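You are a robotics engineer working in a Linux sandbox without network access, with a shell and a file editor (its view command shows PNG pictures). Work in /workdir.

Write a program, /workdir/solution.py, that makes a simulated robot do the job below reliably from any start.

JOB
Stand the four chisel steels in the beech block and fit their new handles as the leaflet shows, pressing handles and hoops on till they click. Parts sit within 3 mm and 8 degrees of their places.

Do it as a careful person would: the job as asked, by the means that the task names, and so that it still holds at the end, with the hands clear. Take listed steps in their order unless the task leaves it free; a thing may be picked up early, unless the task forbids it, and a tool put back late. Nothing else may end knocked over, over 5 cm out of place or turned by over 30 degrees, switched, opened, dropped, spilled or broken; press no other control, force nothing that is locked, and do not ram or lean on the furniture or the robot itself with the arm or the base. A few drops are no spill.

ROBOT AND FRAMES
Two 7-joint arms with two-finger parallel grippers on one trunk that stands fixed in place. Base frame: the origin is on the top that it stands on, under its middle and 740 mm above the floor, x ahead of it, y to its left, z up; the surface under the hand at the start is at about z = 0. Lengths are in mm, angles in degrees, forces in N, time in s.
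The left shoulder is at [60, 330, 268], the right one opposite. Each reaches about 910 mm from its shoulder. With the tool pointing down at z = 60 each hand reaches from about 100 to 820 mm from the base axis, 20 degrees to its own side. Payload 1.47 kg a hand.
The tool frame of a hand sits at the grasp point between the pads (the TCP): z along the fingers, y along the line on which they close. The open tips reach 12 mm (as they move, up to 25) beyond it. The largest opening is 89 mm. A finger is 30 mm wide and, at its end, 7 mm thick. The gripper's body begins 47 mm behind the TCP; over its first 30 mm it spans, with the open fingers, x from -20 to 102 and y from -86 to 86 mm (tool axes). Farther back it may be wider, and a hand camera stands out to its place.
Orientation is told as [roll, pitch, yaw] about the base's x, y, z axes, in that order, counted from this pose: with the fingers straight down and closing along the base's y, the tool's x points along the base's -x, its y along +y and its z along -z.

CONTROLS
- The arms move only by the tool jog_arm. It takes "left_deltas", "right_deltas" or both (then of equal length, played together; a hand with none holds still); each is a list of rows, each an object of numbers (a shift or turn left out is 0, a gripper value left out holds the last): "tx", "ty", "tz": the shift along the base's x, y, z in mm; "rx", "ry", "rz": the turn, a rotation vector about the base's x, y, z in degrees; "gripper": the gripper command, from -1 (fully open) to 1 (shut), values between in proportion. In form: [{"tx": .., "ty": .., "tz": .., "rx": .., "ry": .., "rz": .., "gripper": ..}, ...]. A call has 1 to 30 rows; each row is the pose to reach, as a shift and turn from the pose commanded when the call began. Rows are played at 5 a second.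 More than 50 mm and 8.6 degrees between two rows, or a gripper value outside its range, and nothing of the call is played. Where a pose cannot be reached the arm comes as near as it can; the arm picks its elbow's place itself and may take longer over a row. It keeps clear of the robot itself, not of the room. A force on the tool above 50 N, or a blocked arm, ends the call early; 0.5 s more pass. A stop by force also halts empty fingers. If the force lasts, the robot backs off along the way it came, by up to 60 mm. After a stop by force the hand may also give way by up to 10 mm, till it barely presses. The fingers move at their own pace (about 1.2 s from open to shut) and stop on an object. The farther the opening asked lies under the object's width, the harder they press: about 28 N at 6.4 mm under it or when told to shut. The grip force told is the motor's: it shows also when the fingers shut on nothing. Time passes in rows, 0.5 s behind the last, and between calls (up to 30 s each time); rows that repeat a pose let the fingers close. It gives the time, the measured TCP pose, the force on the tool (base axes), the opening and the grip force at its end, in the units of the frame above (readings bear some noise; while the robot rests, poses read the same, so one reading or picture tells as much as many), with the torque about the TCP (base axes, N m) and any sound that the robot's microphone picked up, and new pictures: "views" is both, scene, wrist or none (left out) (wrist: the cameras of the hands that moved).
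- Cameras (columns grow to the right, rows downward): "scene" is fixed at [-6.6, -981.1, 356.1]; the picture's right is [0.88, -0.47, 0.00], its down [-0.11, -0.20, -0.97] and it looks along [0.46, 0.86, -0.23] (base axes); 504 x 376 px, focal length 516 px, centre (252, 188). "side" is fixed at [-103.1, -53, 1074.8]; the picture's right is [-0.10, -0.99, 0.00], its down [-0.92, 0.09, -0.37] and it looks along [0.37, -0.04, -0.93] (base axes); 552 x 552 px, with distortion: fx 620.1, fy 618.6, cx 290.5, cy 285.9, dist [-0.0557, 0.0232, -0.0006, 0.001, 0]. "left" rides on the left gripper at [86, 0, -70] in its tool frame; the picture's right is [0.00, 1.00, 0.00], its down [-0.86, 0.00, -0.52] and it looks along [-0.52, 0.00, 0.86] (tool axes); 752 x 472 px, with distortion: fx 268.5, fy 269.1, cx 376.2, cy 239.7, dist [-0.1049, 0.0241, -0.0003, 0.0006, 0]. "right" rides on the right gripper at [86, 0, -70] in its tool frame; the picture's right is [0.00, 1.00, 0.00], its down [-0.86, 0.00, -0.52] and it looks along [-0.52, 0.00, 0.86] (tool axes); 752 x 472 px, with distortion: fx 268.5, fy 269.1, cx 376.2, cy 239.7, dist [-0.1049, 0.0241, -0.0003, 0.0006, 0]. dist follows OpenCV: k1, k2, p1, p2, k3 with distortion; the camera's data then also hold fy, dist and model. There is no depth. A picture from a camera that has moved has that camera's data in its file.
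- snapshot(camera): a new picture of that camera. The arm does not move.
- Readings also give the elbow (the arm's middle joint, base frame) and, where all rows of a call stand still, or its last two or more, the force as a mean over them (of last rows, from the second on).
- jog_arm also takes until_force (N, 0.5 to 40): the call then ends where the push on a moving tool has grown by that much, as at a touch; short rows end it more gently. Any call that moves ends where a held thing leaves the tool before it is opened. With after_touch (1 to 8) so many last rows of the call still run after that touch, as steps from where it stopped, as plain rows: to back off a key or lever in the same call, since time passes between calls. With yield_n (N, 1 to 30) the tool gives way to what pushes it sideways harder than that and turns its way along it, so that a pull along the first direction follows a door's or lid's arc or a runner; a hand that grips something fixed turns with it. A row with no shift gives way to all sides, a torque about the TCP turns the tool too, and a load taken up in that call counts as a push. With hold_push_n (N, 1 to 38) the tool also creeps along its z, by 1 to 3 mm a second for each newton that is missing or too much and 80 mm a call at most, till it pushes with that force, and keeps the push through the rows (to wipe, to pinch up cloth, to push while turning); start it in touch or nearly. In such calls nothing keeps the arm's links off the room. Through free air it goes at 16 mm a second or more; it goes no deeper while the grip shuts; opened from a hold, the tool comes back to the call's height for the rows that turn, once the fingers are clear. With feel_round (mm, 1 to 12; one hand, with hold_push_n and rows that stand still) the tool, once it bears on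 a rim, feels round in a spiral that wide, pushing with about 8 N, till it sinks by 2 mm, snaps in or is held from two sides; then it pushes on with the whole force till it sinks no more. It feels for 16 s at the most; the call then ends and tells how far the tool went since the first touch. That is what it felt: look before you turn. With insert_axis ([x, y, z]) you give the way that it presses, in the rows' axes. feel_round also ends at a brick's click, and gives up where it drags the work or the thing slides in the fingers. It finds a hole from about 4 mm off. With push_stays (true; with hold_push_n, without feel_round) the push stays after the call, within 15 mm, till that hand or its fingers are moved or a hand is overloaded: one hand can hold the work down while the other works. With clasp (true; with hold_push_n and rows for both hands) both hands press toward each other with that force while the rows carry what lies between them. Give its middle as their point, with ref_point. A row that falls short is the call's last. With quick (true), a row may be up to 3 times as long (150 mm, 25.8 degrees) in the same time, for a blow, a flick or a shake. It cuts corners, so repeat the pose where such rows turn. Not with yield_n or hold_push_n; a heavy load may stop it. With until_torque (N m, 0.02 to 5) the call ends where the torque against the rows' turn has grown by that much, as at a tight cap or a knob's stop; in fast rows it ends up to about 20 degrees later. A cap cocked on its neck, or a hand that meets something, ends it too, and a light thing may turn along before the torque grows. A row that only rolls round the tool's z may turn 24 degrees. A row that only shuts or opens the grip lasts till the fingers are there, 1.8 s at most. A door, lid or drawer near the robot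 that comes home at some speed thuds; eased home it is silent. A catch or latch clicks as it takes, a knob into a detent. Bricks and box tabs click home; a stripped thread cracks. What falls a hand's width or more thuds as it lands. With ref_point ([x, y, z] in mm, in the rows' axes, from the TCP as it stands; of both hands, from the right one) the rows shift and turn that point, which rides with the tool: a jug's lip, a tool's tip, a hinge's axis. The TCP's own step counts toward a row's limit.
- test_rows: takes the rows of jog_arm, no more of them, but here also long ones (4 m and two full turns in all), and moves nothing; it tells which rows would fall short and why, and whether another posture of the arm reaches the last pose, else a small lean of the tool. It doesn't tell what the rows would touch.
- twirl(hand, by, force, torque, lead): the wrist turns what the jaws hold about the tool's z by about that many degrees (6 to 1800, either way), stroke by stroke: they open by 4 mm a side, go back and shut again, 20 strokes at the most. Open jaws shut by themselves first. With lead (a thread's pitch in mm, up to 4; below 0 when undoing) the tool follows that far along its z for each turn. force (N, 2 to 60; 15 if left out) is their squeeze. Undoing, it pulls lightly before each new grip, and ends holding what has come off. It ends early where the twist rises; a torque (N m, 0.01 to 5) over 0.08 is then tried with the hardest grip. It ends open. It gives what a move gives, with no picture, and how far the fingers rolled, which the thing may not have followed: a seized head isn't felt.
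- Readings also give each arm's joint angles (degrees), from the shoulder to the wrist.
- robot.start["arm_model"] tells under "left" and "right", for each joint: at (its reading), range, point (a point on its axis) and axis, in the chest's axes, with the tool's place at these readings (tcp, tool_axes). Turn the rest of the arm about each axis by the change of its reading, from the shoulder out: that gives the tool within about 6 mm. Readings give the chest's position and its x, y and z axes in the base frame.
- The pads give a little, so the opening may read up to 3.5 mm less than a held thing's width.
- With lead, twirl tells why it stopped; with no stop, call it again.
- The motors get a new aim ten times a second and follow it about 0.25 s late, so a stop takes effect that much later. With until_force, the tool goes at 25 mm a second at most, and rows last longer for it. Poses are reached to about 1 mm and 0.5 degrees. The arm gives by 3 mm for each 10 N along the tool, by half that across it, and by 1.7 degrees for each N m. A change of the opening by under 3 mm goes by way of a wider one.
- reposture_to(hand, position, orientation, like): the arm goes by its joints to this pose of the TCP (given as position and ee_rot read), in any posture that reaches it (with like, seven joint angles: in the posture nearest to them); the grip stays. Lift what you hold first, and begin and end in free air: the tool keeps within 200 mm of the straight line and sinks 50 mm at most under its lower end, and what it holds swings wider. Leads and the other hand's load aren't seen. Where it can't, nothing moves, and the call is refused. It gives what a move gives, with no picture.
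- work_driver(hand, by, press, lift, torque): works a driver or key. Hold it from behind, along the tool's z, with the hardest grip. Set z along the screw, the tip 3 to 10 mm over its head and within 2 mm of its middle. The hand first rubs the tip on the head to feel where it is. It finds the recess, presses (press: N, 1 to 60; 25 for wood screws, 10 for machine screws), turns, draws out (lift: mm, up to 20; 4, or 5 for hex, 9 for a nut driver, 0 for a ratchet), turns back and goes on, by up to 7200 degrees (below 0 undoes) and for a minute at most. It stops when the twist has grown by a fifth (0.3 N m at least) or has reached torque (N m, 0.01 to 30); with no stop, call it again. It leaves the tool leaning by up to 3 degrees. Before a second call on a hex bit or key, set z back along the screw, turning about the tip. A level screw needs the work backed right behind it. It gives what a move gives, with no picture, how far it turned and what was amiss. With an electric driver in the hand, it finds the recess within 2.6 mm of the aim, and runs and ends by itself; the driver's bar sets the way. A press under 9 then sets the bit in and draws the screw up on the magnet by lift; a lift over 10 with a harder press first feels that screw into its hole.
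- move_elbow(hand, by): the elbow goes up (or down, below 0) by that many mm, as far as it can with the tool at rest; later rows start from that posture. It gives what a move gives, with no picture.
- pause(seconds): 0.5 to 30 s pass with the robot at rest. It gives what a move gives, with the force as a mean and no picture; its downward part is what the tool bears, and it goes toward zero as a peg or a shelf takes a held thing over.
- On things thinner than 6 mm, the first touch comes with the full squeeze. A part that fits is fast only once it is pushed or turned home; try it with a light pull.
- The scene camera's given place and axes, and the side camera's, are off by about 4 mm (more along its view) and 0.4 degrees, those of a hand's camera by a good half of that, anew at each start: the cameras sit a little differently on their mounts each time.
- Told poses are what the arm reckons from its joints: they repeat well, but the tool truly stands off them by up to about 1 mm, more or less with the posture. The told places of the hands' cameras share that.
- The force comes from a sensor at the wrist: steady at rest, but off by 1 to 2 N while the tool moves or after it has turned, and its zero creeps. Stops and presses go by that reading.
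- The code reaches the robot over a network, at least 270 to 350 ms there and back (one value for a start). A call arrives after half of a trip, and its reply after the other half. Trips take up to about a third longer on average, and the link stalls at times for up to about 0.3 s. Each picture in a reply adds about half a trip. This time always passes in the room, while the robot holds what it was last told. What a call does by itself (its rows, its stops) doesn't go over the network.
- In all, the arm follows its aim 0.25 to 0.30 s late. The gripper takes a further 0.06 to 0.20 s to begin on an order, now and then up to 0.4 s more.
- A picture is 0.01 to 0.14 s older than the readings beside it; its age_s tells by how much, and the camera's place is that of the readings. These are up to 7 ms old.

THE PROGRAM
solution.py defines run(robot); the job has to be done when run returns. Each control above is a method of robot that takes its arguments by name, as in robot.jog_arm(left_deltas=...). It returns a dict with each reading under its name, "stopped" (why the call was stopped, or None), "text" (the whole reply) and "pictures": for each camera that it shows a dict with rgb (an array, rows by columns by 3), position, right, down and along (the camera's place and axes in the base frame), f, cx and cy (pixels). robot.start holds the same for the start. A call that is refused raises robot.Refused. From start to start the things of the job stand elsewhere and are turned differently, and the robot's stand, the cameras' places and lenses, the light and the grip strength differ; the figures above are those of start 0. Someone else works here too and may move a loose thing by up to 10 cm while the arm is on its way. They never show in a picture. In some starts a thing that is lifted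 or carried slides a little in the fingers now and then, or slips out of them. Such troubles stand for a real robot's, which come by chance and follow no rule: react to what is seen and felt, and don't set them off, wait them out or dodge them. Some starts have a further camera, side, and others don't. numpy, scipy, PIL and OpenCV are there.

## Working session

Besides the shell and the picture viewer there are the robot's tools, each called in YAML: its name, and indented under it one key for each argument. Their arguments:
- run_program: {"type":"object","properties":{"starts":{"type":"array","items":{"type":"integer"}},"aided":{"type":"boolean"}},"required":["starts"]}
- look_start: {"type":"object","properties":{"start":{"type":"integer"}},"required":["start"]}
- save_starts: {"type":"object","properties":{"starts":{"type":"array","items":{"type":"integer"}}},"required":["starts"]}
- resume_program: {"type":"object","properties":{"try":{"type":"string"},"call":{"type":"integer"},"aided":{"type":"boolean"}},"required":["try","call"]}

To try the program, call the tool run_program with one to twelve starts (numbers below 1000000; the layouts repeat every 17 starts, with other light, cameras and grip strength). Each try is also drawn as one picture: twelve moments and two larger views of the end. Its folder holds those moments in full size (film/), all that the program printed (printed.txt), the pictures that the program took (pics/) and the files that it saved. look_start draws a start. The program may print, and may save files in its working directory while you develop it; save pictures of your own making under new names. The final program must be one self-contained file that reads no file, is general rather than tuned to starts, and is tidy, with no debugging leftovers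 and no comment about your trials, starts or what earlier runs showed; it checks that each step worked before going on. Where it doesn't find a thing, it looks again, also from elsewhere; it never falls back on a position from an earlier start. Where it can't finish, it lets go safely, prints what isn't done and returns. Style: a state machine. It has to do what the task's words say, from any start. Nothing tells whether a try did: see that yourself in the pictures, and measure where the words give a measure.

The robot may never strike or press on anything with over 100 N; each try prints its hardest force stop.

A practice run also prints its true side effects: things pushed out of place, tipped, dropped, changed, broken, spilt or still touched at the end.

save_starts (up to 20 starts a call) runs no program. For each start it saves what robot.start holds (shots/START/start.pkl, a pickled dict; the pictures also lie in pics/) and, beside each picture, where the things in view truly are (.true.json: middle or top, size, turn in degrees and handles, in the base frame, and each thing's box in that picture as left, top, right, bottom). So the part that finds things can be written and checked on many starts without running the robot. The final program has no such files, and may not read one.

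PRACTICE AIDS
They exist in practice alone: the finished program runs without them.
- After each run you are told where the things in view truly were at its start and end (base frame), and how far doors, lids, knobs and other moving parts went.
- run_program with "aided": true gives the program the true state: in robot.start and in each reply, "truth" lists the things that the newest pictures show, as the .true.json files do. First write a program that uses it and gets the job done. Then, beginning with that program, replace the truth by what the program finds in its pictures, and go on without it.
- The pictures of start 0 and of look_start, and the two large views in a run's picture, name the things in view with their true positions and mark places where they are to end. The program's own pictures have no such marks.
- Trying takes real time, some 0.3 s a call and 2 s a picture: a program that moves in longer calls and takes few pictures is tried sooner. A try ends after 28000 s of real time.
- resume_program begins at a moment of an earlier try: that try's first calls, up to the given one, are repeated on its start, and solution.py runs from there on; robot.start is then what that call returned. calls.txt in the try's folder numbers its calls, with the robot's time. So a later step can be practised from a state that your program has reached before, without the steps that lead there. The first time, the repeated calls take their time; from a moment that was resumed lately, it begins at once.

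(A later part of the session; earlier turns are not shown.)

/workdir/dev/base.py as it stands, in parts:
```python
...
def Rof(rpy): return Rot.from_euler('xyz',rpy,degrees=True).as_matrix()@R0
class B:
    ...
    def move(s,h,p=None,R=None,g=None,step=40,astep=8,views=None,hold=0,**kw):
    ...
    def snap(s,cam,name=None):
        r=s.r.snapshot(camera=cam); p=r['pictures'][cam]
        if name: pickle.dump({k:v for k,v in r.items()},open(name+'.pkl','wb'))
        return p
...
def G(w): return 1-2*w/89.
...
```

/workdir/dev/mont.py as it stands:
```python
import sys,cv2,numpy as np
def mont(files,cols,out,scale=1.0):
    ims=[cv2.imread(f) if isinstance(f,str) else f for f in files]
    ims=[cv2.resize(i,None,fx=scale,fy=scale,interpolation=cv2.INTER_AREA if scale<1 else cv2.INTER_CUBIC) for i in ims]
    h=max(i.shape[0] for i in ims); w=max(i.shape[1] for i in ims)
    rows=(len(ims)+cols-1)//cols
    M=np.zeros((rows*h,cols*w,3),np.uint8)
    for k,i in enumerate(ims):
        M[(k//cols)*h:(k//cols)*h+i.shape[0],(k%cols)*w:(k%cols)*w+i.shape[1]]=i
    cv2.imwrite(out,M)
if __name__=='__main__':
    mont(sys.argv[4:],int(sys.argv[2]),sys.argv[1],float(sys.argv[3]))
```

run_program:
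  starts: [17,18,19]
  aided: true

```text
start 17: the program ran to its end; ended at 23 s after 14 calls; force stops 0; side effects: none; picture: runs/011_start17/film.png
truly, at the start (base frame, mm): narrow chisel steel middle [469.0, 135.0, 88.0], turned -90.0 degrees; brass ferrule middle [468.0, 275.0, 20.0], turned -151.0 degrees; medium chisel steel middle [389.0, 215.0, 88.0], turned -90.0 degrees; brass ferrule middle [503.0, 96.0, 20.0], turned 45.0 degrees; wide chisel steel middle [469.0, 215.0, 88.0], turned -90.0 degrees; brass ferrule middle [233.0, -12.0, 20.0], turned -133.0 degrees; broadest chisel steel middle [483.0, 26.0, 19.0], turned -176.0 degrees; brass ferrule middle [166.0, 217.0, 8.0], turned -59.0 degrees; ash handle middle [351.0, -335.0, 69.0], turned -56.0 degrees; steel hoop middle [434.0, -87.0, 18.0], turned -14.0 degrees; boxwood handle middle [482.0, -314.0, 69.0], turned 111.0 degrees; steel hoop middle [523.0, -434.0, 14.0], turned -63.0 degrees; stained handle middle [158.0, -248.0, 15.0], turned -92.0 degrees; steel hoop middle [323.0, -442.0, 18.0], turned -139.0 degrees; walnut handle middle [259.0, -429.0, 69.0], turned 76.0 degrees; steel hoop middle [243.0, -140.0, 18.0], turned 48.0 degrees
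truly, at the end (base frame, mm): narrow chisel steel middle [469.0, 135.0, 88.0], turned -90.0 degrees; brass ferrule middle [468.0, 275.0, 20.0], turned -151.0 degrees; medium chisel steel middle [389.0, 215.0, 88.0], turned -90.0 degrees; brass ferrule middle [503.0, 96.0, 20.0], turned 45.0 degrees; wide chisel steel middle [469.0, 215.0, 88.0], turned -90.0 degrees; brass ferrule middle [233.0, -12.0, 20.0], turned -133.0 degrees; broadest chisel steel middle [483.0, 26.0, 19.0], turned -176.0 degrees; brass ferrule middle [166.0, 217.0, 8.0], turned -59.0 degrees; ash handle middle [351.0, -335.0, 69.0], turned -56.0 degrees; steel hoop middle [434.0, -87.0, 18.0], turned -14.0 degrees; boxwood handle middle [482.0, -314.0, 69.0], turned 111.0 degrees; steel hoop middle [523.0, -434.0, 14.0], turned -63.0 degrees; stained handle middle [158.0, -248.0, 15.0], turned -92.0 degrees; steel hoop middle [323.0, -442.0, 18.0], turned -139.0 degrees; walnut handle middle [259.0, -429.0, 69.0], turned 76.0 degrees; steel hoop middle [243.0, -140.0, 18.0], turned 48.0 degrees
test 0.23 every row is in reach
3.3 1.9 [329.9, 159.9, 240.1] [329.9, -160.5, 239.9] [  57.  -33.  -21.  143.  -12.   69. -137.] [  77.  -39.  -37.  142.  -23.   73. -126.]
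test 0.51 every row is in reach
2.1 4.8 [520.3, 160.5, 250.1] [520.4, -160.5, 250.3] [  55.    4.  -36.  109.    2.   67. -162.] [  89.   10.  -73.  109.   10.   68. -167.]
test 0.53 every row is in reach
2.9 8.2 [520.0, 430.5, 239.6] [520.2, -430.8, 239.7] [  82.  -20.  -86.  114.  -22.   69. -175.] [  85.  -33.  -83.  113.  -34.   74. -166.]
test 0.44 every row is in reach
2.2 10.6 [390.2, 429.8, 240.4] [389.7, -430.3, 239.8] [  49.  -46.  -52.  136.  -36.   78. -164.] [  53.  -49.  -54.  136.  -38.   80. -162.]
test 0.49 every row is in reach
3.6 14.9 [219.6, 589.7, 240.7] [219.3, -590.5, 239.8] [   4.  -54.  -47.  142.  -37.   83. -113.] [   7.  -57.  -48.  142.  -39.   84. -111.]
test 0.48 every row is in reach
6.1 19.2 [320.0, 430.4, 240.3] [320.2, -429.9, 239.3] [ -5. -31. -11. 142.  -8.  79. -12.] [ -2. -31. -14. 142. -10.  79. -10.]
test 0.41 every row is in reach
3.0 22.2 [249.0, 169.6, 239.9] [249.2, -170.1, 239.8] [ 11. -36.  18. 144.  16.  85.  21.] [ 15. -36.  14. 144.  15.  85.  23.]
real 26.43982744216919 915.5931379795074

start 18: the program ran to its end; ended at 23 s after 14 calls; force stops 0; side effects: none; picture: runs/011_start18/film.png
truly, at the start (base frame, mm): narrow chisel steel middle [419.0, 385.0, 88.0], turned -90.0 degrees; brass ferrule middle [314.0, 557.0, 8.0], turned -158.0 degrees; medium chisel steel middle [339.0, 465.0, 88.0], turned -90.0 degrees; brass ferrule middle [200.0, 133.0, 20.0], turned 142.0 degrees; wide chisel steel middle [419.0, 465.0, 88.0], turned -90.0 degrees; brass ferrule middle [379.0, 509.0, 20.0], turned -171.0 degrees; broadest chisel steel middle [458.0, 86.0, 19.0], turned -175.0 degrees; brass ferrule middle [397.0, 153.0, 20.0], turned 154.0 degrees; ash handle middle [123.0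, -9.0, 57.0], turned 42.0 degrees; steel hoop middle [90.0, -209.0, 6.0], turned 66.0 degrees; boxwood handle middle [515.0, -101.0, 57.0], turned 74.0 degrees; steel hoop middle [410.0, 57.0, 18.0], turned 85.0 degrees; stained handle middle [459.0, -139.0, 69.0], turned -158.0 degrees; steel hoop middle [172.0, 219.0, 18.0], turned -173.0 degrees; walnut handle middle [382.0, -140.0, 69.0], turned 137.0 degrees; steel hoop middle [364.0, 84.0, 18.0], turned -26.0 degrees
truly, at the end (base frame, mm): narrow chisel steel middle [419.0, 385.0, 88.0], turned -90.0 degrees; brass ferrule middle [314.0, 557.0, 8.0], turned -158.0 degrees; medium chisel steel middle [339.0, 465.0, 88.0], turned -90.0 degrees; brass ferrule middle [200.0, 133.0, 20.0], turned 142.0 degrees; wide chisel steel middle [419.0, 465.0, 88.0], turned -90.0 degrees; brass ferrule middle [379.0, 509.0, 20.0], turned -171.0 degrees; broadest chisel steel middle [458.0, 86.0, 19.0], turned -175.0 degrees; brass ferrule middle [397.0, 153.0, 20.0], turned 154.0 degrees; ash handle middle [123.0, -9.0, 57.0], turned 42.0 degrees; steel hoop middle [90.0, -209.0, 6.0], turned 66.0 degrees; boxwood handle middle [515.0, -101.0, 57.0], turned 74.0 degrees; steel hoop middle [410.0, 57.0, 18.0], turned 85.0 degrees; stained handle middle [459.0, -139.0, 69.0], turned -158.0 degrees; steel hoop middle [172.0, 219.0, 18.0], turned -173.0 degrees; walnut handle middle [382.0, -140.0, 69.0], turned 137.0 degrees; steel hoop middle [364.0, 84.0, 18.0], turned -26.0 degrees
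test 0.28 every row is in reach
3.4 2.3 [330.2, 159.9, 240.1] [329.9, -160.5, 239.5] [  66.  -35.  -29.  142.  -17.   70. -132.] [   5.  -33.   23.  143.   14.   69. -160.]
test 0.49 every row is in reach
2.3 5.2 [520.1, 160.3, 250.2] [520.2, -160.5, 249.7] [  67.    5.  -49.  110.    4.   67. -163.] [  -1.    4.   22.  110.   -1.   67. -159.]
test 0.49 every row is in reach
3.1 9.1 [520.0, 430.7, 239.6] [519.5, -431.1, 239.3] [  82.  -21.  -86.  114.  -22.   69. -175.] [  82.  -20.  -86.  114.  -22.   69. -176.]
test 0.38 every row is in reach
2.1 11.4 [390.0, 430.1, 240.1] [389.8, -430.5, 239.7] [  50.  -46.  -52.  136.  -36.   78. -164.] [  50.  -46.  -53.  137.  -36.   78. -164.]
test 0.42 every row is in reach
3.7 15.7 [219.5, 590.1, 240.0] [219.5, -590.0, 239.9] [   4.  -54.  -47.  142.  -37.   83. -113.] [   4.  -54.  -47.  142.  -37.   83. -112.]
test 0.59 every row is in reach
4.9 19.8 [320.3, 430.1, 240.3] [320.1, -429.6, 239.7] [ -5. -31. -12. 142.  -8.  79. -12.] [ -5. -31. -11. 142.  -8.  79. -12.]
test 0.51 every row is in reach
2.3 22.6 [249.7, 169.9, 240.2] [248.9, -170.6, 239.5] [ 11. -36.  17. 144.  16.  85.  21.] [ 11. -36.  17. 144.  16.  85.  21.]
real 24.960939407348633 914.570262670517

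start 19: the program ran to its end; ended at 23 s after 14 calls; force stops 0; side effects: none; picture: runs/011_start19/film.png
truly, at the start (base frame, mm): narrow chisel steel middle [469.0, 235.0, 88.0], turned -90.0 degrees; brass ferrule middle [423.0, 69.0, 20.0], turned -119.0 degrees; medium chisel steel middle [389.0, 315.0, 88.0], turned -90.0 degrees; brass ferrule middle [462.0, 177.0, 20.0], turned 162.0 degrees; wide chisel steel middle [469.0, 315.0, 88.0], turned -90.0 degrees; brass ferrule middle [562.0, 328.0, 8.0], turned -28.0 degrees; broadest chisel steel middle [506.0, 377.0, 17.0], turned -94.0 degrees; brass ferrule middle [231.0, 63.0, 20.0], turned 144.0 degrees; ash handle middle [458.0, -448.0, 15.0], turned 175.0 degrees; steel hoop middle [414.0, -127.0, 18.0], turned -16.0 degrees; boxwood handle middle [453.0, -257.0, 69.0], turned -126.0 degrees; steel hoop middle [247.0, -43.0, 18.0], turned 125.0 degrees; stained handle middle [565.0, -251.0, 57.0], turned 45.0 degrees; steel hoop middle [522.0, -326.0, 14.0], turned -21.0 degrees; walnut handle middle [375.0, -249.0, 69.0], turned -117.0 degrees; steel hoop middle [208.0, -340.0, 14.0], turned 30.0 degrees
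truly, at the end (base frame, mm): narrow chisel steel middle [469.0, 235.0, 88.0], turned -90.0 degrees; brass ferrule middle [423.0, 69.0, 20.0], turned -119.0 degrees; medium chisel steel middle [389.0, 315.0, 88.0], turned -90.0 degrees; brass ferrule middle [462.0, 177.0, 20.0], turned 162.0 degrees; wide chisel steel middle [469.0, 315.0, 88.0], turned -90.0 degrees; brass ferrule middle [562.0, 328.0, 8.0], turned -28.0 degrees; broadest chisel steel middle [506.0, 377.0, 17.0], turned -94.0 degrees; brass ferrule middle [231.0, 63.0, 20.0], turned 144.0 degrees; ash handle middle [458.0, -448.0, 15.0], turned 175.0 degrees; steel hoop middle [414.0, -127.0, 18.0], turned -16.0 degrees; boxwood handle middle [453.0, -257.0, 69.0], turned -126.0 degrees; steel hoop middle [247.0, -43.0, 18.0], turned 125.0 degrees; stained handle middle [565.0, -251.0, 57.0], turned 45.0 degrees; steel hoop middle [522.0, -326.0, 14.0], turned -21.0 degrees; walnut handle middle [375.0, -249.0, 69.0], turned -117.0 degrees; steel hoop middle [208.0, -340.0, 14.0], turned 30.0 degrees
test 0.27 every row is in reach
2.8 2.0 [330.1, 159.8, 239.8] [329.9, -159.6, 239.5] [  57.  -33.  -22.  143.  -12.   69. -136.] [  47.  -31.  -12.  143.   -7.   67. -141.]
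test 0.51 every row is in reach
2.4 5.0 [520.0, 160.5, 249.1] [520.2, -159.9, 249.3] [  56.    4.  -36.  110.    3.   67. -162.] [  43.    4.  -24.  110.    2.   67. -161.]
test 0.37 every row is in reach
3.2 8.7 [519.9, 430.0, 239.5] [519.7, -429.7, 239.6] [  82.  -20.  -86.  114.  -22.   69. -176.] [  82.  -21.  -86.  114.  -22.   69. -175.]
test 0.49 every row is in reach
2.0 11.1 [389.5, 430.0, 240.4] [389.8, -429.9, 240.0] [  49.  -46.  -52.  137.  -36.   78. -164.] [  50.  -46.  -52.  136.  -36.   78. -164.]
test 0.57 every row is in reach
3.4 15.4 [219.4, 589.9, 239.7] [220.3, -589.8, 240.2] [   4.  -54.  -47.  143.  -37.   83. -112.] [   4.  -54.  -47.  142.  -37.   83. -112.]
test 0.49 every row is in reach
5.8 19.6 [320.0, 430.2, 239.8] [320.0, -429.5, 239.8] [ -5. -31. -12. 141.  -8.  79. -12.] [ -5. -31. -11. 142.  -9.  79. -12.]
test 0.36 every row is in reach
2.4 22.9 [249.6, 169.6, 239.8] [249.8, -170.1, 239.3] [ 11. -36.  17. 144.  16.  85.  21.] [ 11. -36.  17. 144.  16.  85.  20.]
real 25.129058837890625 915.0890457630157
```

```bash
ls /workdir/runs
```

```text
002_start2
003_start0
004_start2
006_start4
007_start4
008_start4
009_start4
010_start10
011_start17
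011_start18
011_start19
```

```bash
cd /workdir; ls runs/011_start17/pics | grep png | tr '\n' ' '; R=runs/011_start19/pics; python3 dev/mont.py /tmp/m1.png 2 1 $R/002_right.png $R/002_left.png $R/004_right.png $R/004_left.png $R/006_right.png $R/006_left.png;  python3 dev/mont.py /tmp/m2.png 2 1 $R/008_right.png $R/008_left.png $R/010_right.png $R/010_left.png $R/012_right.png $R/012_left.png $R/014_right.png $R/014_left.png
```

```text
000_left.png 000_right.png 000_scene.png 000_side.png 002_left.png 002_right.png 004_left.png 004_right.png 007_left.png 007_right.png 009_left.png 009_right.png 012_left.png 012_right.png 014_left.png 014_right.png 017_left.png 017_right.png [ WARN:0@0.056] global loadsave.cpp:275 findDecoder imread_('runs/011_start19/pics/006_right.png'): can't open/read file: check file path/integrity
[ WARN:0@0.056] global loadsave.cpp:275 findDecoder imread_('runs/011_start19/pics/006_left.png'): can't open/read file: check file path/integrity
Traceback (most recent call last):
  File "/workdir/dev/mont.py", line 12, in <module>
    mont(sys.argv[4:],int(sys.argv[2]),sys.argv[1],float(sys.argv[3]))
    ~~~~^^^^^^^^^^^^^^^^^^^^^^^^^^^^^^^^^^^^^^^^^^^^^^^^^^^^^^^^^^^^^^
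  File "/workdir/dev/mont.py", line 4, in mont
    ims=[cv2.resize(i,None,fx=scale,fy=scale,interpolation=cv2.INTER_AREA if scale<1 else cv2.INTER_CUBIC) for i in ims]
         ~~~~~~~~~~^^^^^^^^^^^^^^^^^^^^^^^^^^^^^^^^^^^^^^^^^^^^^^^^^^^^^^^^^^^^^^^^^^^^^^^^^^^^^^^^^^^^^^^
cv2.error: OpenCV(4.12.0) /io/opencv/modules/imgproc/src/resize.cpp:4208: error: (-215:Assertion failed) !ssize.empty() in function 'resize'

[ WARN:0@0.007] global loadsave.cpp:275 findDecoder imread_('runs/011_start19/pics/008_right.png'): can't open/read file: check file path/integrity
[ WARN:0@0.007] global loadsave.cpp:275 findDecoder imread_('runs/011_start19/pics/008_left.png'): can't open/read file: check file path/integrity
[ WARN:0@0.007] global loadsave.cpp:275 findDecoder imread_('runs/011_start19/pics/010_right.png'): can't open/read file: check file path/integrity
[ WARN:0@0.007] global loadsave.cpp:275 findDecoder imread_('runs/011_start19/pics/010_left.png'): can't open/read file: check file path/integrity
Traceback (most recent call last):
  File "/workdir/dev/mont.py", line 12, in <module>
    mont(sys.argv[4:],int(sys.argv[2]),sys.argv[1],float(sys.argv[3]))
    ~~~~^^^^^^^^^^^^^^^^^^^^^^^^^^^^^^^^^^^^^^^^^^^^^^^^^^^^^^^^^^^^^^
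  File "/workdir/dev/mont.py", line 4, in mont
    ims=[cv2.resize(i,None,fx=scale,fy=scale,interpolation=cv2.INTER_AREA if scale<1 else cv2.INTER_CUBIC) for i in ims]
         ~~~~~~~~~~^^^^^^^^^^^^^^^^^^^^^^^^^^^^^^^^^^^^^^^^^^^^^^^^^^^^^^^^^^^^^^^^^^^^^^^^^^^^^^^^^^^^^^^
cv2.error: OpenCV(4.12.0) /io/opencv/modules/imgproc/src/resize.cpp:4208: error: (-215:Assertion failed) !ssize.empty() in function 'resize'
```

View /tmp/m1.png

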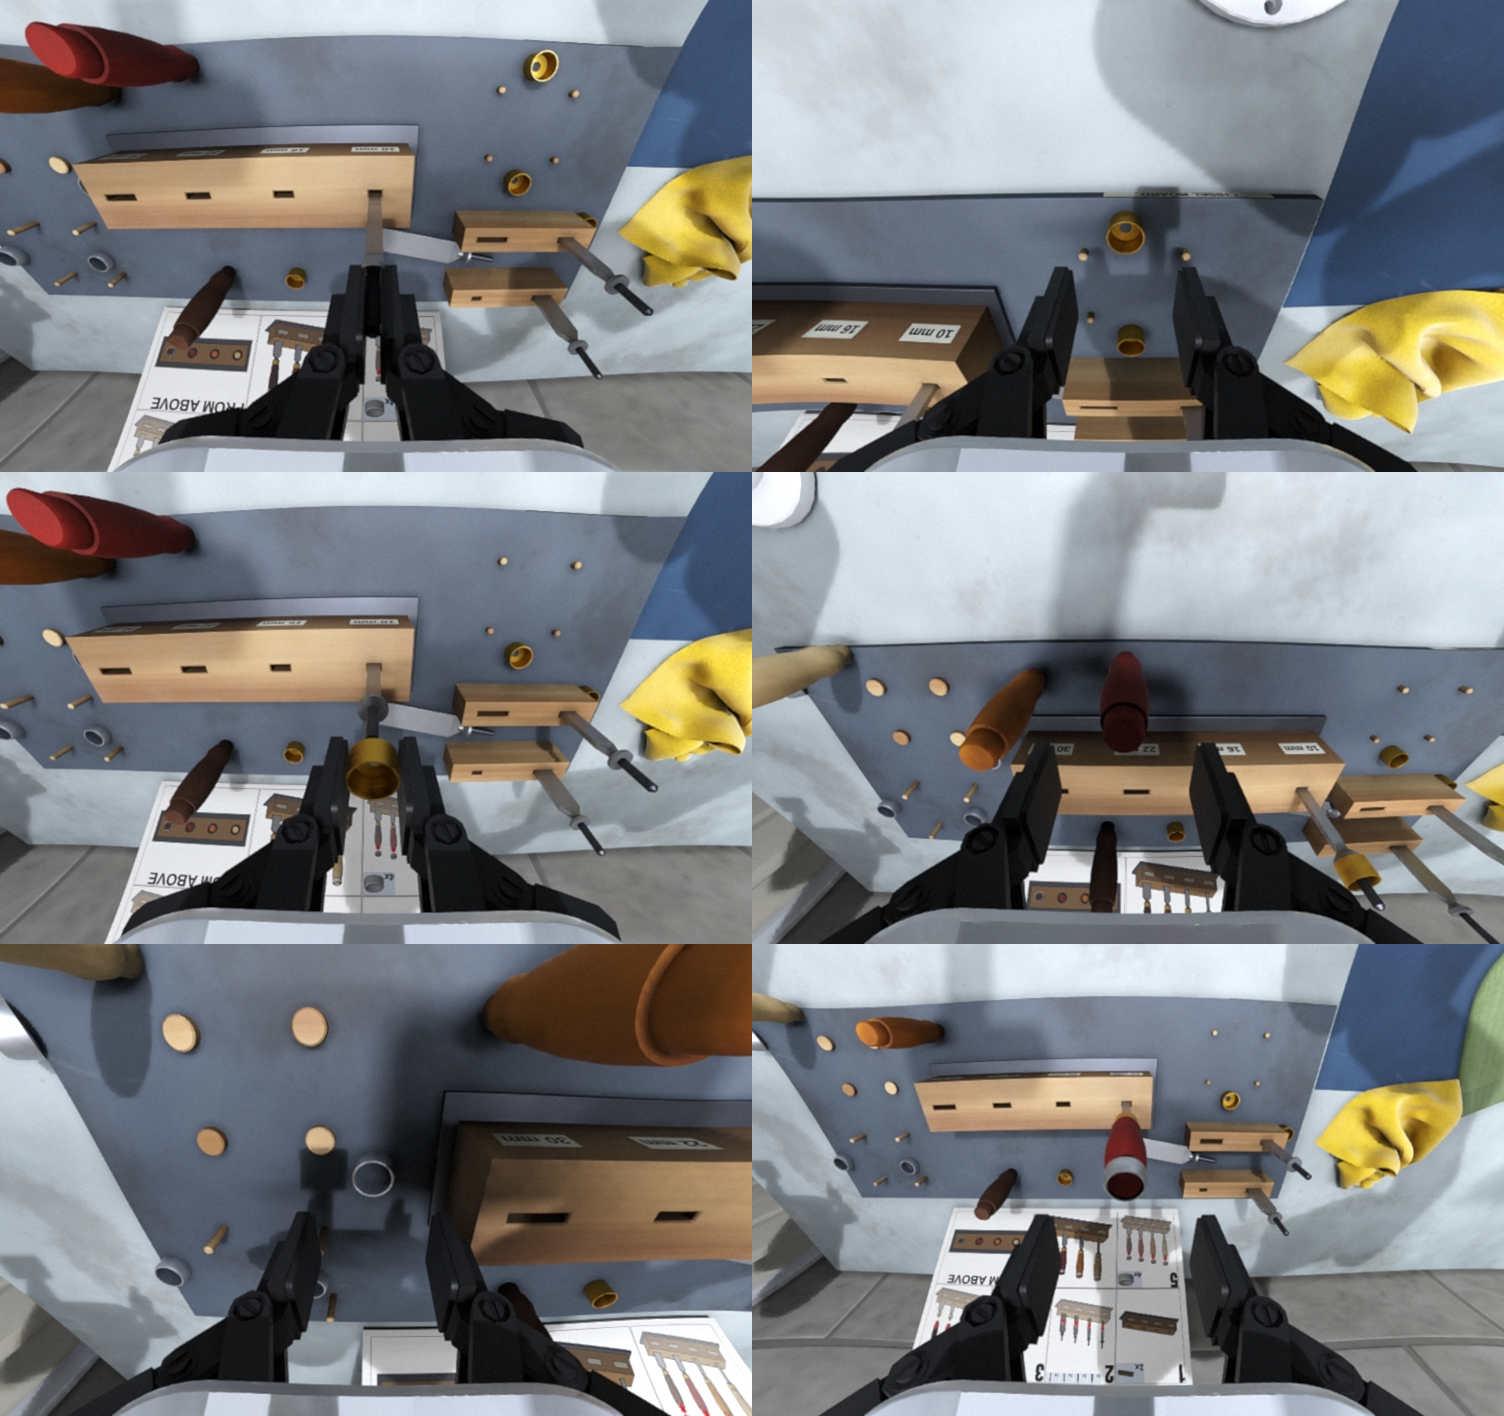

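View /tmp/m2.png

```text
The path /tmp/m2.png does not exist. Please provide a valid path.
```

```bash
cd /workdir; R=runs/011_start19/pics; F=($(ls $R/*_right.png $R/*_left.png | sort -t_ -k2,2 -k3,3r | grep -v 000_)); echo ${F[@]} | tr ' ' '\n' | xargs -n1 basename | tr '\n' ' '; python3 dev/mont.py /tmp/m1.png 2 1 ${F[@]:0:6};  python3 dev/mont.py /tmp/m2.png 2 1 ${F[@]:6:8}
```

```text
002_right.png 002_left.png 004_right.png 004_left.png 007_right.png 007_left.png 009_right.png 009_left.png 012_right.png 012_left.png 014_right.png 014_left.png 017_right.png 017_left.png 
```

View /tmp/m1.png

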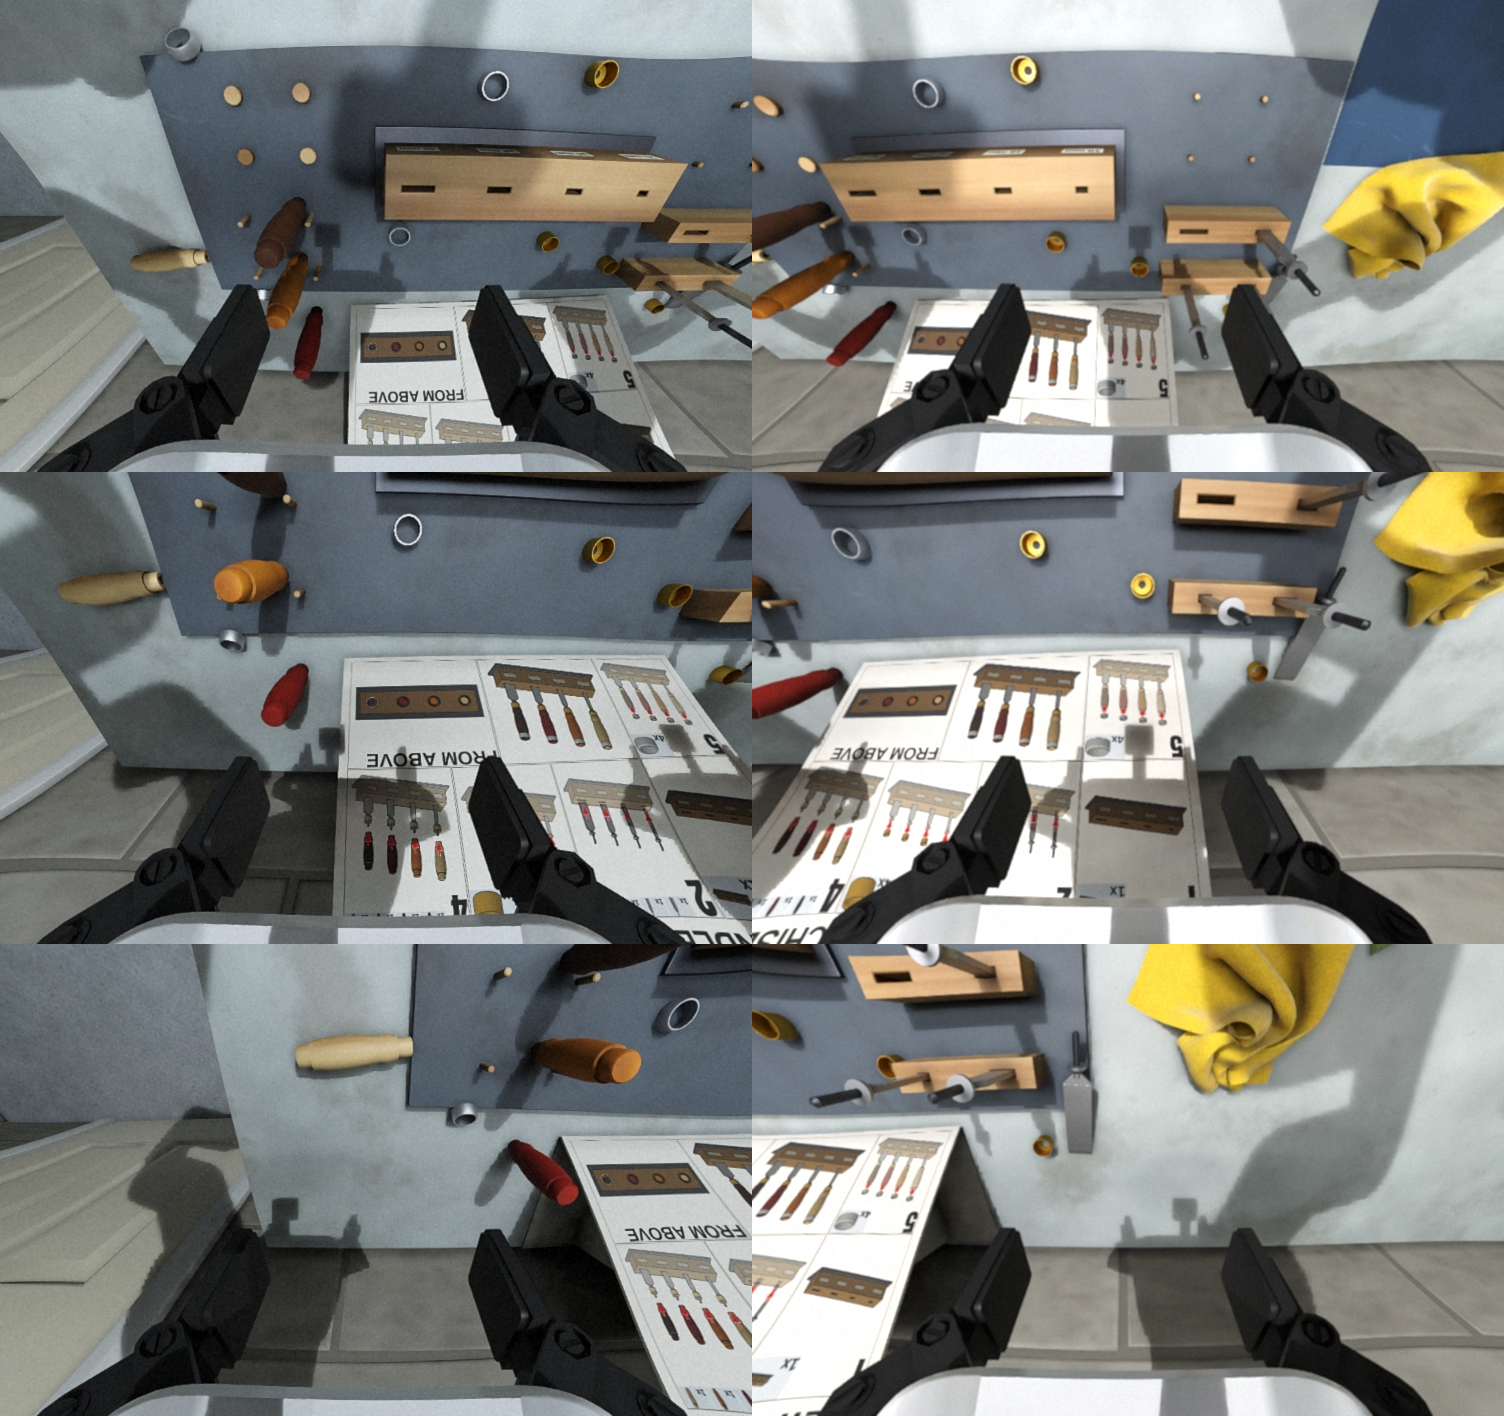

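View /tmp/m2.png

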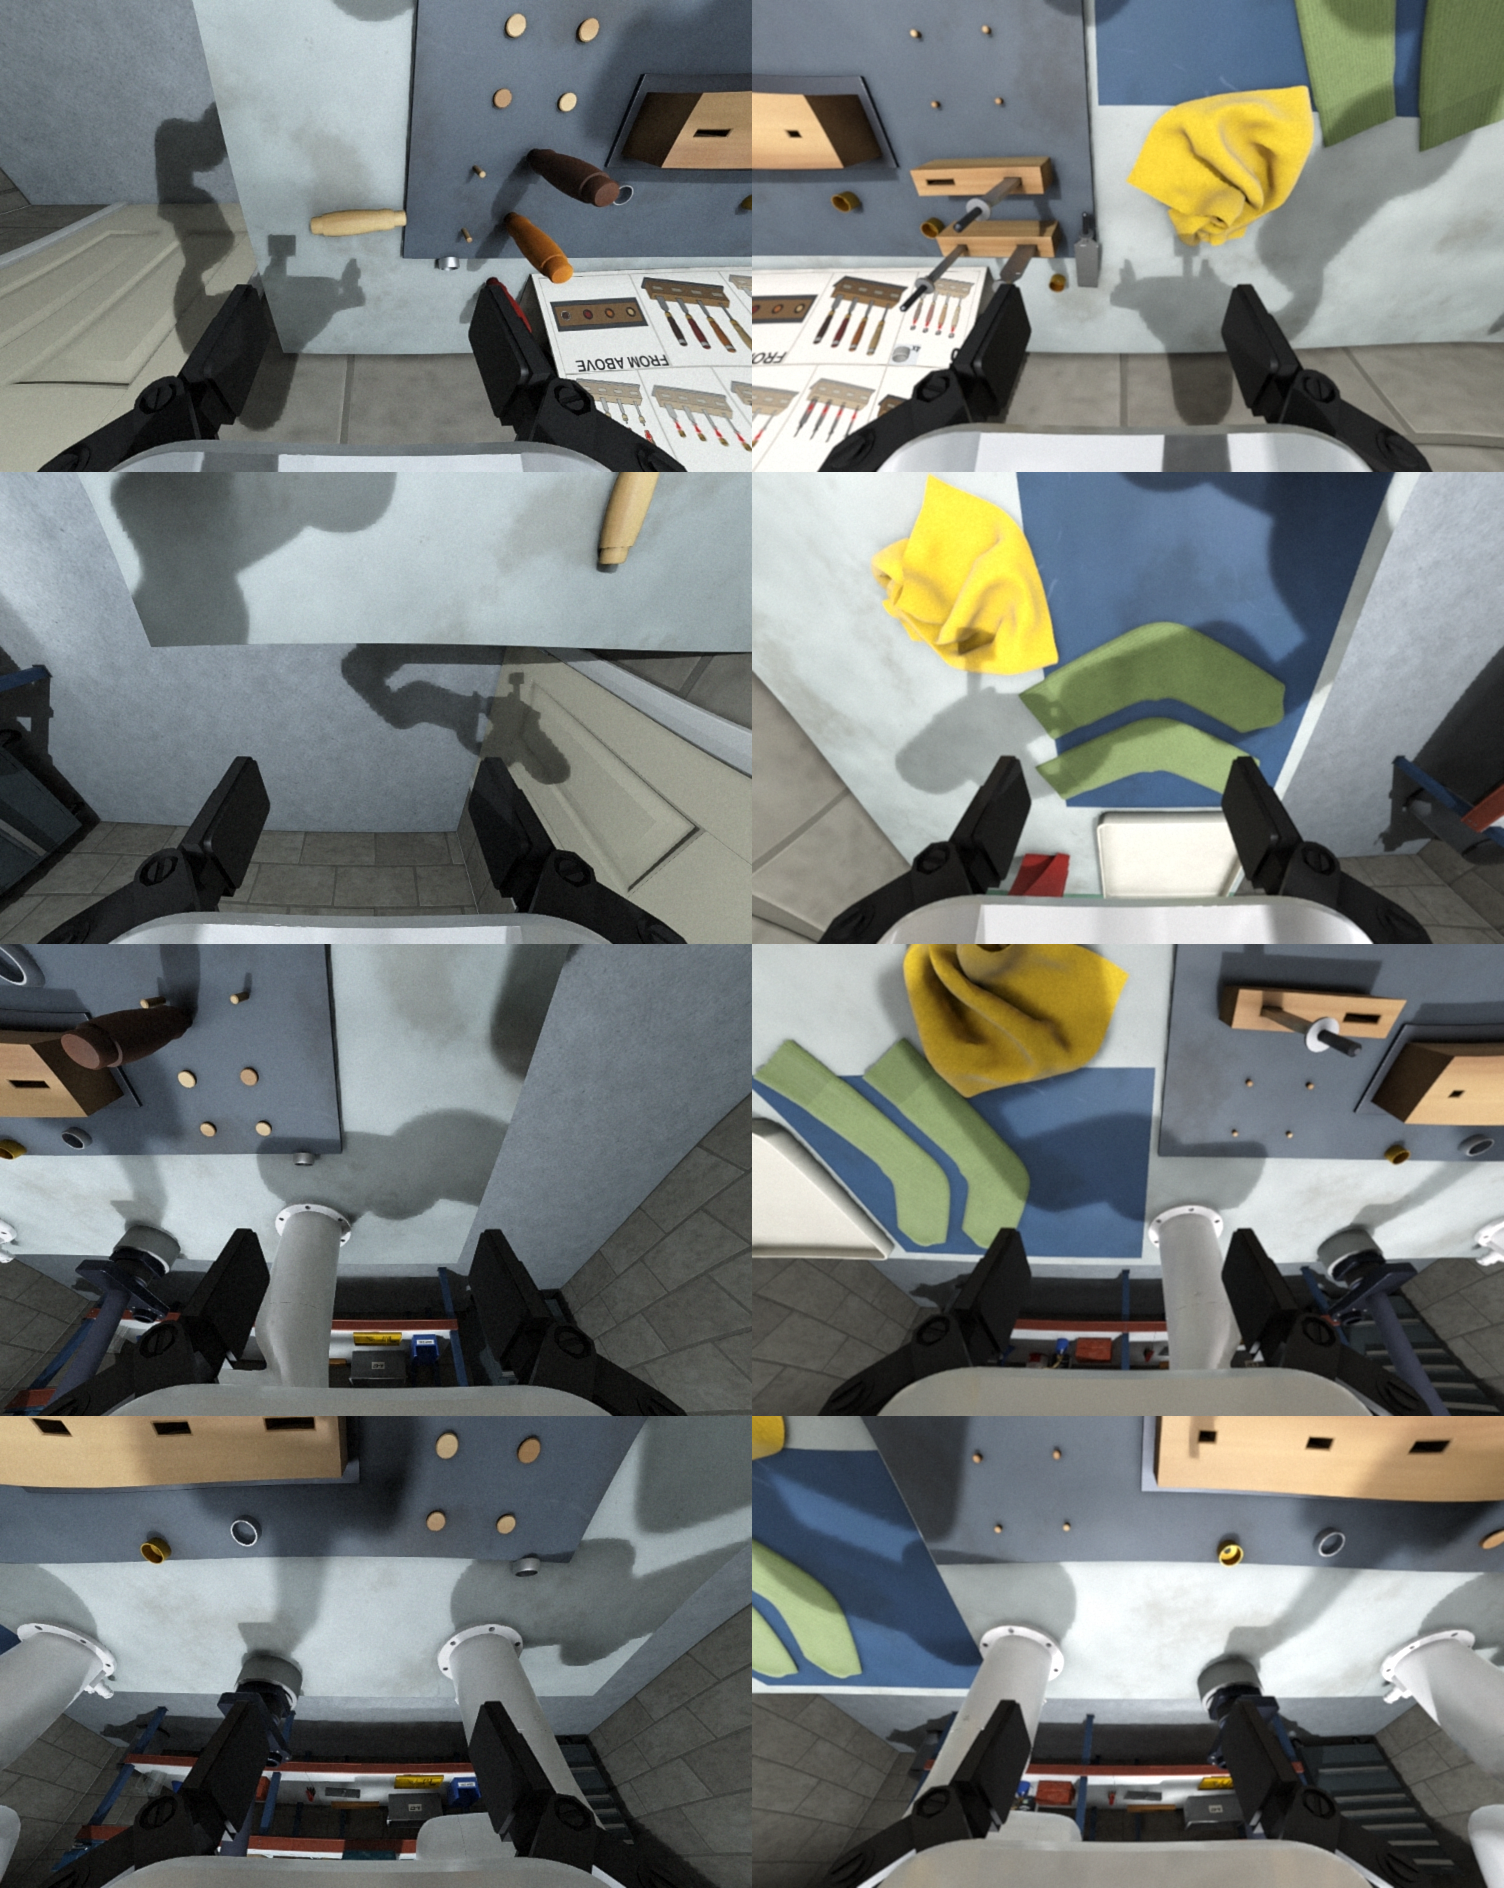

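```bash
cd /workdir; cat > solution.py <<'E'
import sys; sys.path.insert(0,'/workdir/dev')
from base import *
def look(b,h,target,dist,yaw,el,up=True,aim=8):
    # el: angle of the line of sight from the vertical
    t=np.array(target,float); R=Rof([0,-(el+aim-31.1),yaw])
    d=np.array([np.sin(np.radians(el))*np.cos(np.radians(yaw)),np.sin(np.radians(el))*np.sin(np.radians(yaw)),-np.cos(np.radians(el))])
    p=t-d*dist-R@np.array([86,0,-70.])
    if up:
        q=b.cmd[h][0].copy(); q[2]=230; b.move(h,q); b.move(h,[p[0],p[1],230],R)
    b.move(h,p,R,hold=2,views='wrist')
def run(robot):
    b=B(robot)
    b.move('left',[380,430,300])
    look(b,'right',[458,-448,15],120,0,0,aim=5)
    look(b,'right',[458,-400,12],135,-90,40)
    look(b,'right',[458,-470,15],135,-130,30)
    look(b,'right',[247,-43,18],135,-90,5)
    look(b,'right',[247,-43,18],140,-60,50)
    look(b,'right',[453,-257,100],135,20,55)
    look(b,'right',[335,-78,66],125,0,0)
    b.move('right',[335,-100,260]); b.move('right',[380,-430,300],Rof([0,0,0]))
    look(b,'left',[335,78,66],125,0,0)
    look(b,'left',[231,63,20],135,0,5)
    look(b,'left',[231,63,20],140,20,50)
    look(b,'left',[520,377,17],190,30,5)
    look(b,'left',[389,315,130],140,30,60)
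    # lift the wide steel and show it to the right camera
    b.move('left',[*b.cmd['left'][0][:2],230]); b.move('left',[469,315,230],Rof([0,0,0]),g=G(40)); b.move('left',[469,315,157],hold=1)
    b.move('left',g=1); b.move('left',[469,315,300],views='wrist'); b.move('left',[400,150,380],views='wrist')
    look(b,'right',[400,150,290],170,30,75,up=False)
    b.move('left',R=Rof([0,0,30]),hold=1); b.snap('right')
    b.move('left',R=Rof([0,0,75]),hold=1); b.snap('right')
    b.move('left',R=Rof([0,0,120]),hold=1); b.snap('right')
E
```

```text
(no output)
```

run_program:
  starts: [19]
  aided: true

```text
start 19: the program ran to its end; ended at 114 s after 52 calls; force stops 2, the hardest at 61 N; side effects: steel wide is still touched; picture: runs/012_start19/film.png
truly, at the start (base frame, mm): narrow chisel steel middle [469.0, 235.0, 88.0], turned -90.0 degrees; brass ferrule middle [423.0, 69.0, 20.0], turned -119.0 degrees; medium chisel steel middle [389.0, 315.0, 88.0], turned -90.0 degrees; brass ferrule middle [462.0, 177.0, 20.0], turned 162.0 degrees; wide chisel steel middle [469.0, 315.0, 88.0], turned -90.0 degrees; brass ferrule middle [562.0, 328.0, 8.0], turned -28.0 degrees; broadest chisel steel middle [506.0, 377.0, 17.0], turned -94.0 degrees; brass ferrule middle [231.0, 63.0, 20.0], turned 144.0 degrees; ash handle middle [458.0, -448.0, 15.0], turned 175.0 degrees; steel hoop middle [414.0, -127.0, 18.0], turned -16.0 degrees; boxwood handle middle [453.0, -257.0, 69.0], turned -126.0 degrees; steel hoop middle [247.0, -43.0, 18.0], turned 125.0 degrees; stained handle middle [565.0, -251.0, 57.0], turned 45.0 degrees; steel hoop middle [522.0, -326.0, 14.0], turned -21.0 degrees; walnut handle middle [375.0, -249.0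, 69.0], turned -117.0 degrees; steel hoop middle [208.0, -340.0, 14.0], turned 30.0 degrees
truly, at the end (base frame, mm): narrow chisel steel middle [469.0, 235.0, 88.0], turned -90.0 degrees; brass ferrule middle [423.0, 69.0, 20.0], turned -119.0 degrees; medium chisel steel middle [389.0, 315.0, 88.0], turned -90.0 degrees; brass ferrule middle [462.0, 177.0, 20.0], turned 162.0 degrees; wide chisel steel middle [397.0, 163.0, 310.0], turned 30.0 degrees; brass ferrule middle [562.0, 328.0, 8.0], turned -28.0 degrees; broadest chisel steel middle [506.0, 377.0, 17.0], turned -94.0 degrees; brass ferrule middle [231.0, 63.0, 20.0], turned 144.0 degrees; ash handle middle [458.0, -448.0, 15.0], turned 175.0 degrees; steel hoop middle [414.0, -127.0, 18.0], turned -16.0 degrees; boxwood handle middle [453.0, -257.0, 69.0], turned -126.0 degrees; steel hoop middle [247.0, -43.0, 18.0], turned 125.0 degrees; stained handle middle [565.0, -251.0, 57.0], turned 45.0 degrees; steel hoop middle [523.0, -326.0, 14.0], turned -21.0 degrees; walnut handle middle [375.0, -249.0, 69.0], turned -117.0 degrees; steel hoop middle [208.0, -340.0, 14.0], turned 30.0 degrees
  68 -72]
l [232.1  63.4  86.5] at [232.4, 63.2, 86.1] [-0.2, -27.0, 20.1] F [-0.2, 0.0, 0.1] w 88.8 0.0 t 76.8 J [ 69 -12   1 158 -42  42 -56]
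l [232.1  63.4 230. ] at [231.6, 63.2, 229.1] [-0.3, -26.9, 20.1] F [-0.4, -0.1, -0.3] w 88.8 0.0 t 78.7 J [ 74 -30   1 148 -29  68 -73]
l [557.6 398.7 230. ] at [558.1, 398.3, 229.6] [-0.1, 18.2, 30.0] F [0.0, 0.2, -0.2] w 88.8 0.0 t 82.1 J [ 122  -36 -116   87  -21   92 -142]
l [557.6 398.7 113. ] at [557.3, 398.6, 112.6] [-0.1, 18.1, 30.1] F [-0.3, 0.2, -0.3] w 88.8 0.1 t 84.1 J [ 123  -43 -121   98  -28   77 -140]
l [557.6 398.7 230. ] at [557.5, 398.6, 229.3] [-0.1, 18.0, 30.1] F [-0.1, 0.3, -0.5] w 88.8 0.1 t 85.8 J [ 122  -36 -116   88  -21   91 -142]
l [380.  309.8 230. ] at [379.9, 309.5, 230.1] [0.0, -37.3, 30.0] F [-0.5, 0.1, -0.1] w 88.8 0.1 t 88.2 J [ 40 -54 -19 165 -57  58 -96]
l [380.  309.8 195.7] at [380.0, 309.5, 195.5] [0.1, -36.9, 30.0] F [-0.2, 0.2, -0.1] w 88.8 0.1 t 89.7 J [ 38 -50 -21 169 -62  52 -92]
l [380.  309.8 230. ] at [379.3, 308.7, 229.1] [0.0, -36.9, 29.9] F [-0.1, 0.0, -0.2] w 88.8 0.0 t 91.0 J [ 40 -54 -19 165 -57  58 -96]
l [469. 315. 230.] at [469.2, 314.7, 229.4] [0.0, 0.0, -0.2] F [0.0, 0.4, -0.1] w 39.6 0.0 t 93.1 J [  71  -26  -61  128  -25   68 -158]
l [469. 315. 157.] at [468.8, 315.1, 157.0] [0.0, -0.1, -0.1] F [-0.2, 0.3, -0.1] w 39.6 0.1 t 94.8 J [  77  -21  -72  135  -25   54 -159]
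l [469. 315. 157.] at [468.7, 314.9, 157.0] [-0.1, -0.2, -0.1] F [0.0, 0.0, -0.2] w 6.8 19.3 t 96.5 J [  77  -21  -72  135  -25   54 -159]
l [469. 315. 300.] at [468.3, 314.8, 299.0] [0.0, -0.1, -0.1] F [-0.3, 0.1, -1.5] w 6.8 20.1 t 98.3 J [  70  -28  -56  119  -23   79 -158]
l [400. 150. 380.] at [399.7, 149.8, 380.1] [0.0, -0.1, -0.2] F [-0.3, 0.2, -1.0] w 6.8 19.6 t 100.5 J [  76  -23  -37  109  -14   90 -139]
r [351.5 122.  358.5] at [352.6, 121.7, 357.9] [-0.4, -51.9, 30.1] F [-2.2, 0.8, 0.5] w 88.8 0.0 t 105.6 J [141 -37 -59 126 -86  63 -95]
l [400. 150. 380.] at [399.8, 156.2, 378.9] [-2.2, 0.5, 27.2] F [-6.9, 20.0, -1.6] w 6.8 19.9 t 107.7 J [  71  -24  -34  112  -12   87 -114]
l [400. 150. 380.] at [395.4, 161.3, 377.3] [-4.4, 2.0, 48.6] F [-0.1, -0.4, -1.6] w 6.8 19.4 t 110.0 J [ 65 -27 -30 115 -11  84 -94]
      >> stopped in row 5 (left hand): the force on the tool passed its limit at 61 N (the readings are from after the stop) (hand on the o
l [395.4 161.3 377.3] at [396.4, 161.9, 378.8] [-0.4, -0.1, 119.9] F [0.0, 0.2, -1.4] w 6.8 19.9 t 113.6 J [ 52 -20 -20 111  -7  88 -27]
```

```bash
cd /workdir; R=runs/012_start19/pics; F=($(ls $R/*_right.png $R/*_left.png | grep -v 000_)); echo ${F[@]} | tr ' ' '\n' | xargs -n1 basename | tr '\n' ' '; python3 dev/mont.py /tmp/m1.png 2 1 ${F[@]:0:6};  python3 dev/mont.py /tmp/m2.png 2 1 ${F[@]:6:6}; python3 dev/mont.py /tmp/m3.png 2 1 ${F[@]:12:6}; grep '>>' runs/012_start19/printed.txt
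```

```text
005_right.png 009_right.png 013_right.png 017_right.png 021_right.png 025_right.png 029_right.png 035_left.png 039_left.png 043_left.png 048_left.png 052_left.png 058_left.png 059_left.png 061_right.png 064_right.png 066_right.png 069_right.png       >> stopped in row 6 (right hand): the force on the tool passed its limit at 50 N (the readings are from after the stop); the commande
      >> stopped in row 5 (left hand): the force on the tool passed its limit at 61 N (the readings are from after the stop) (hand on the o
```

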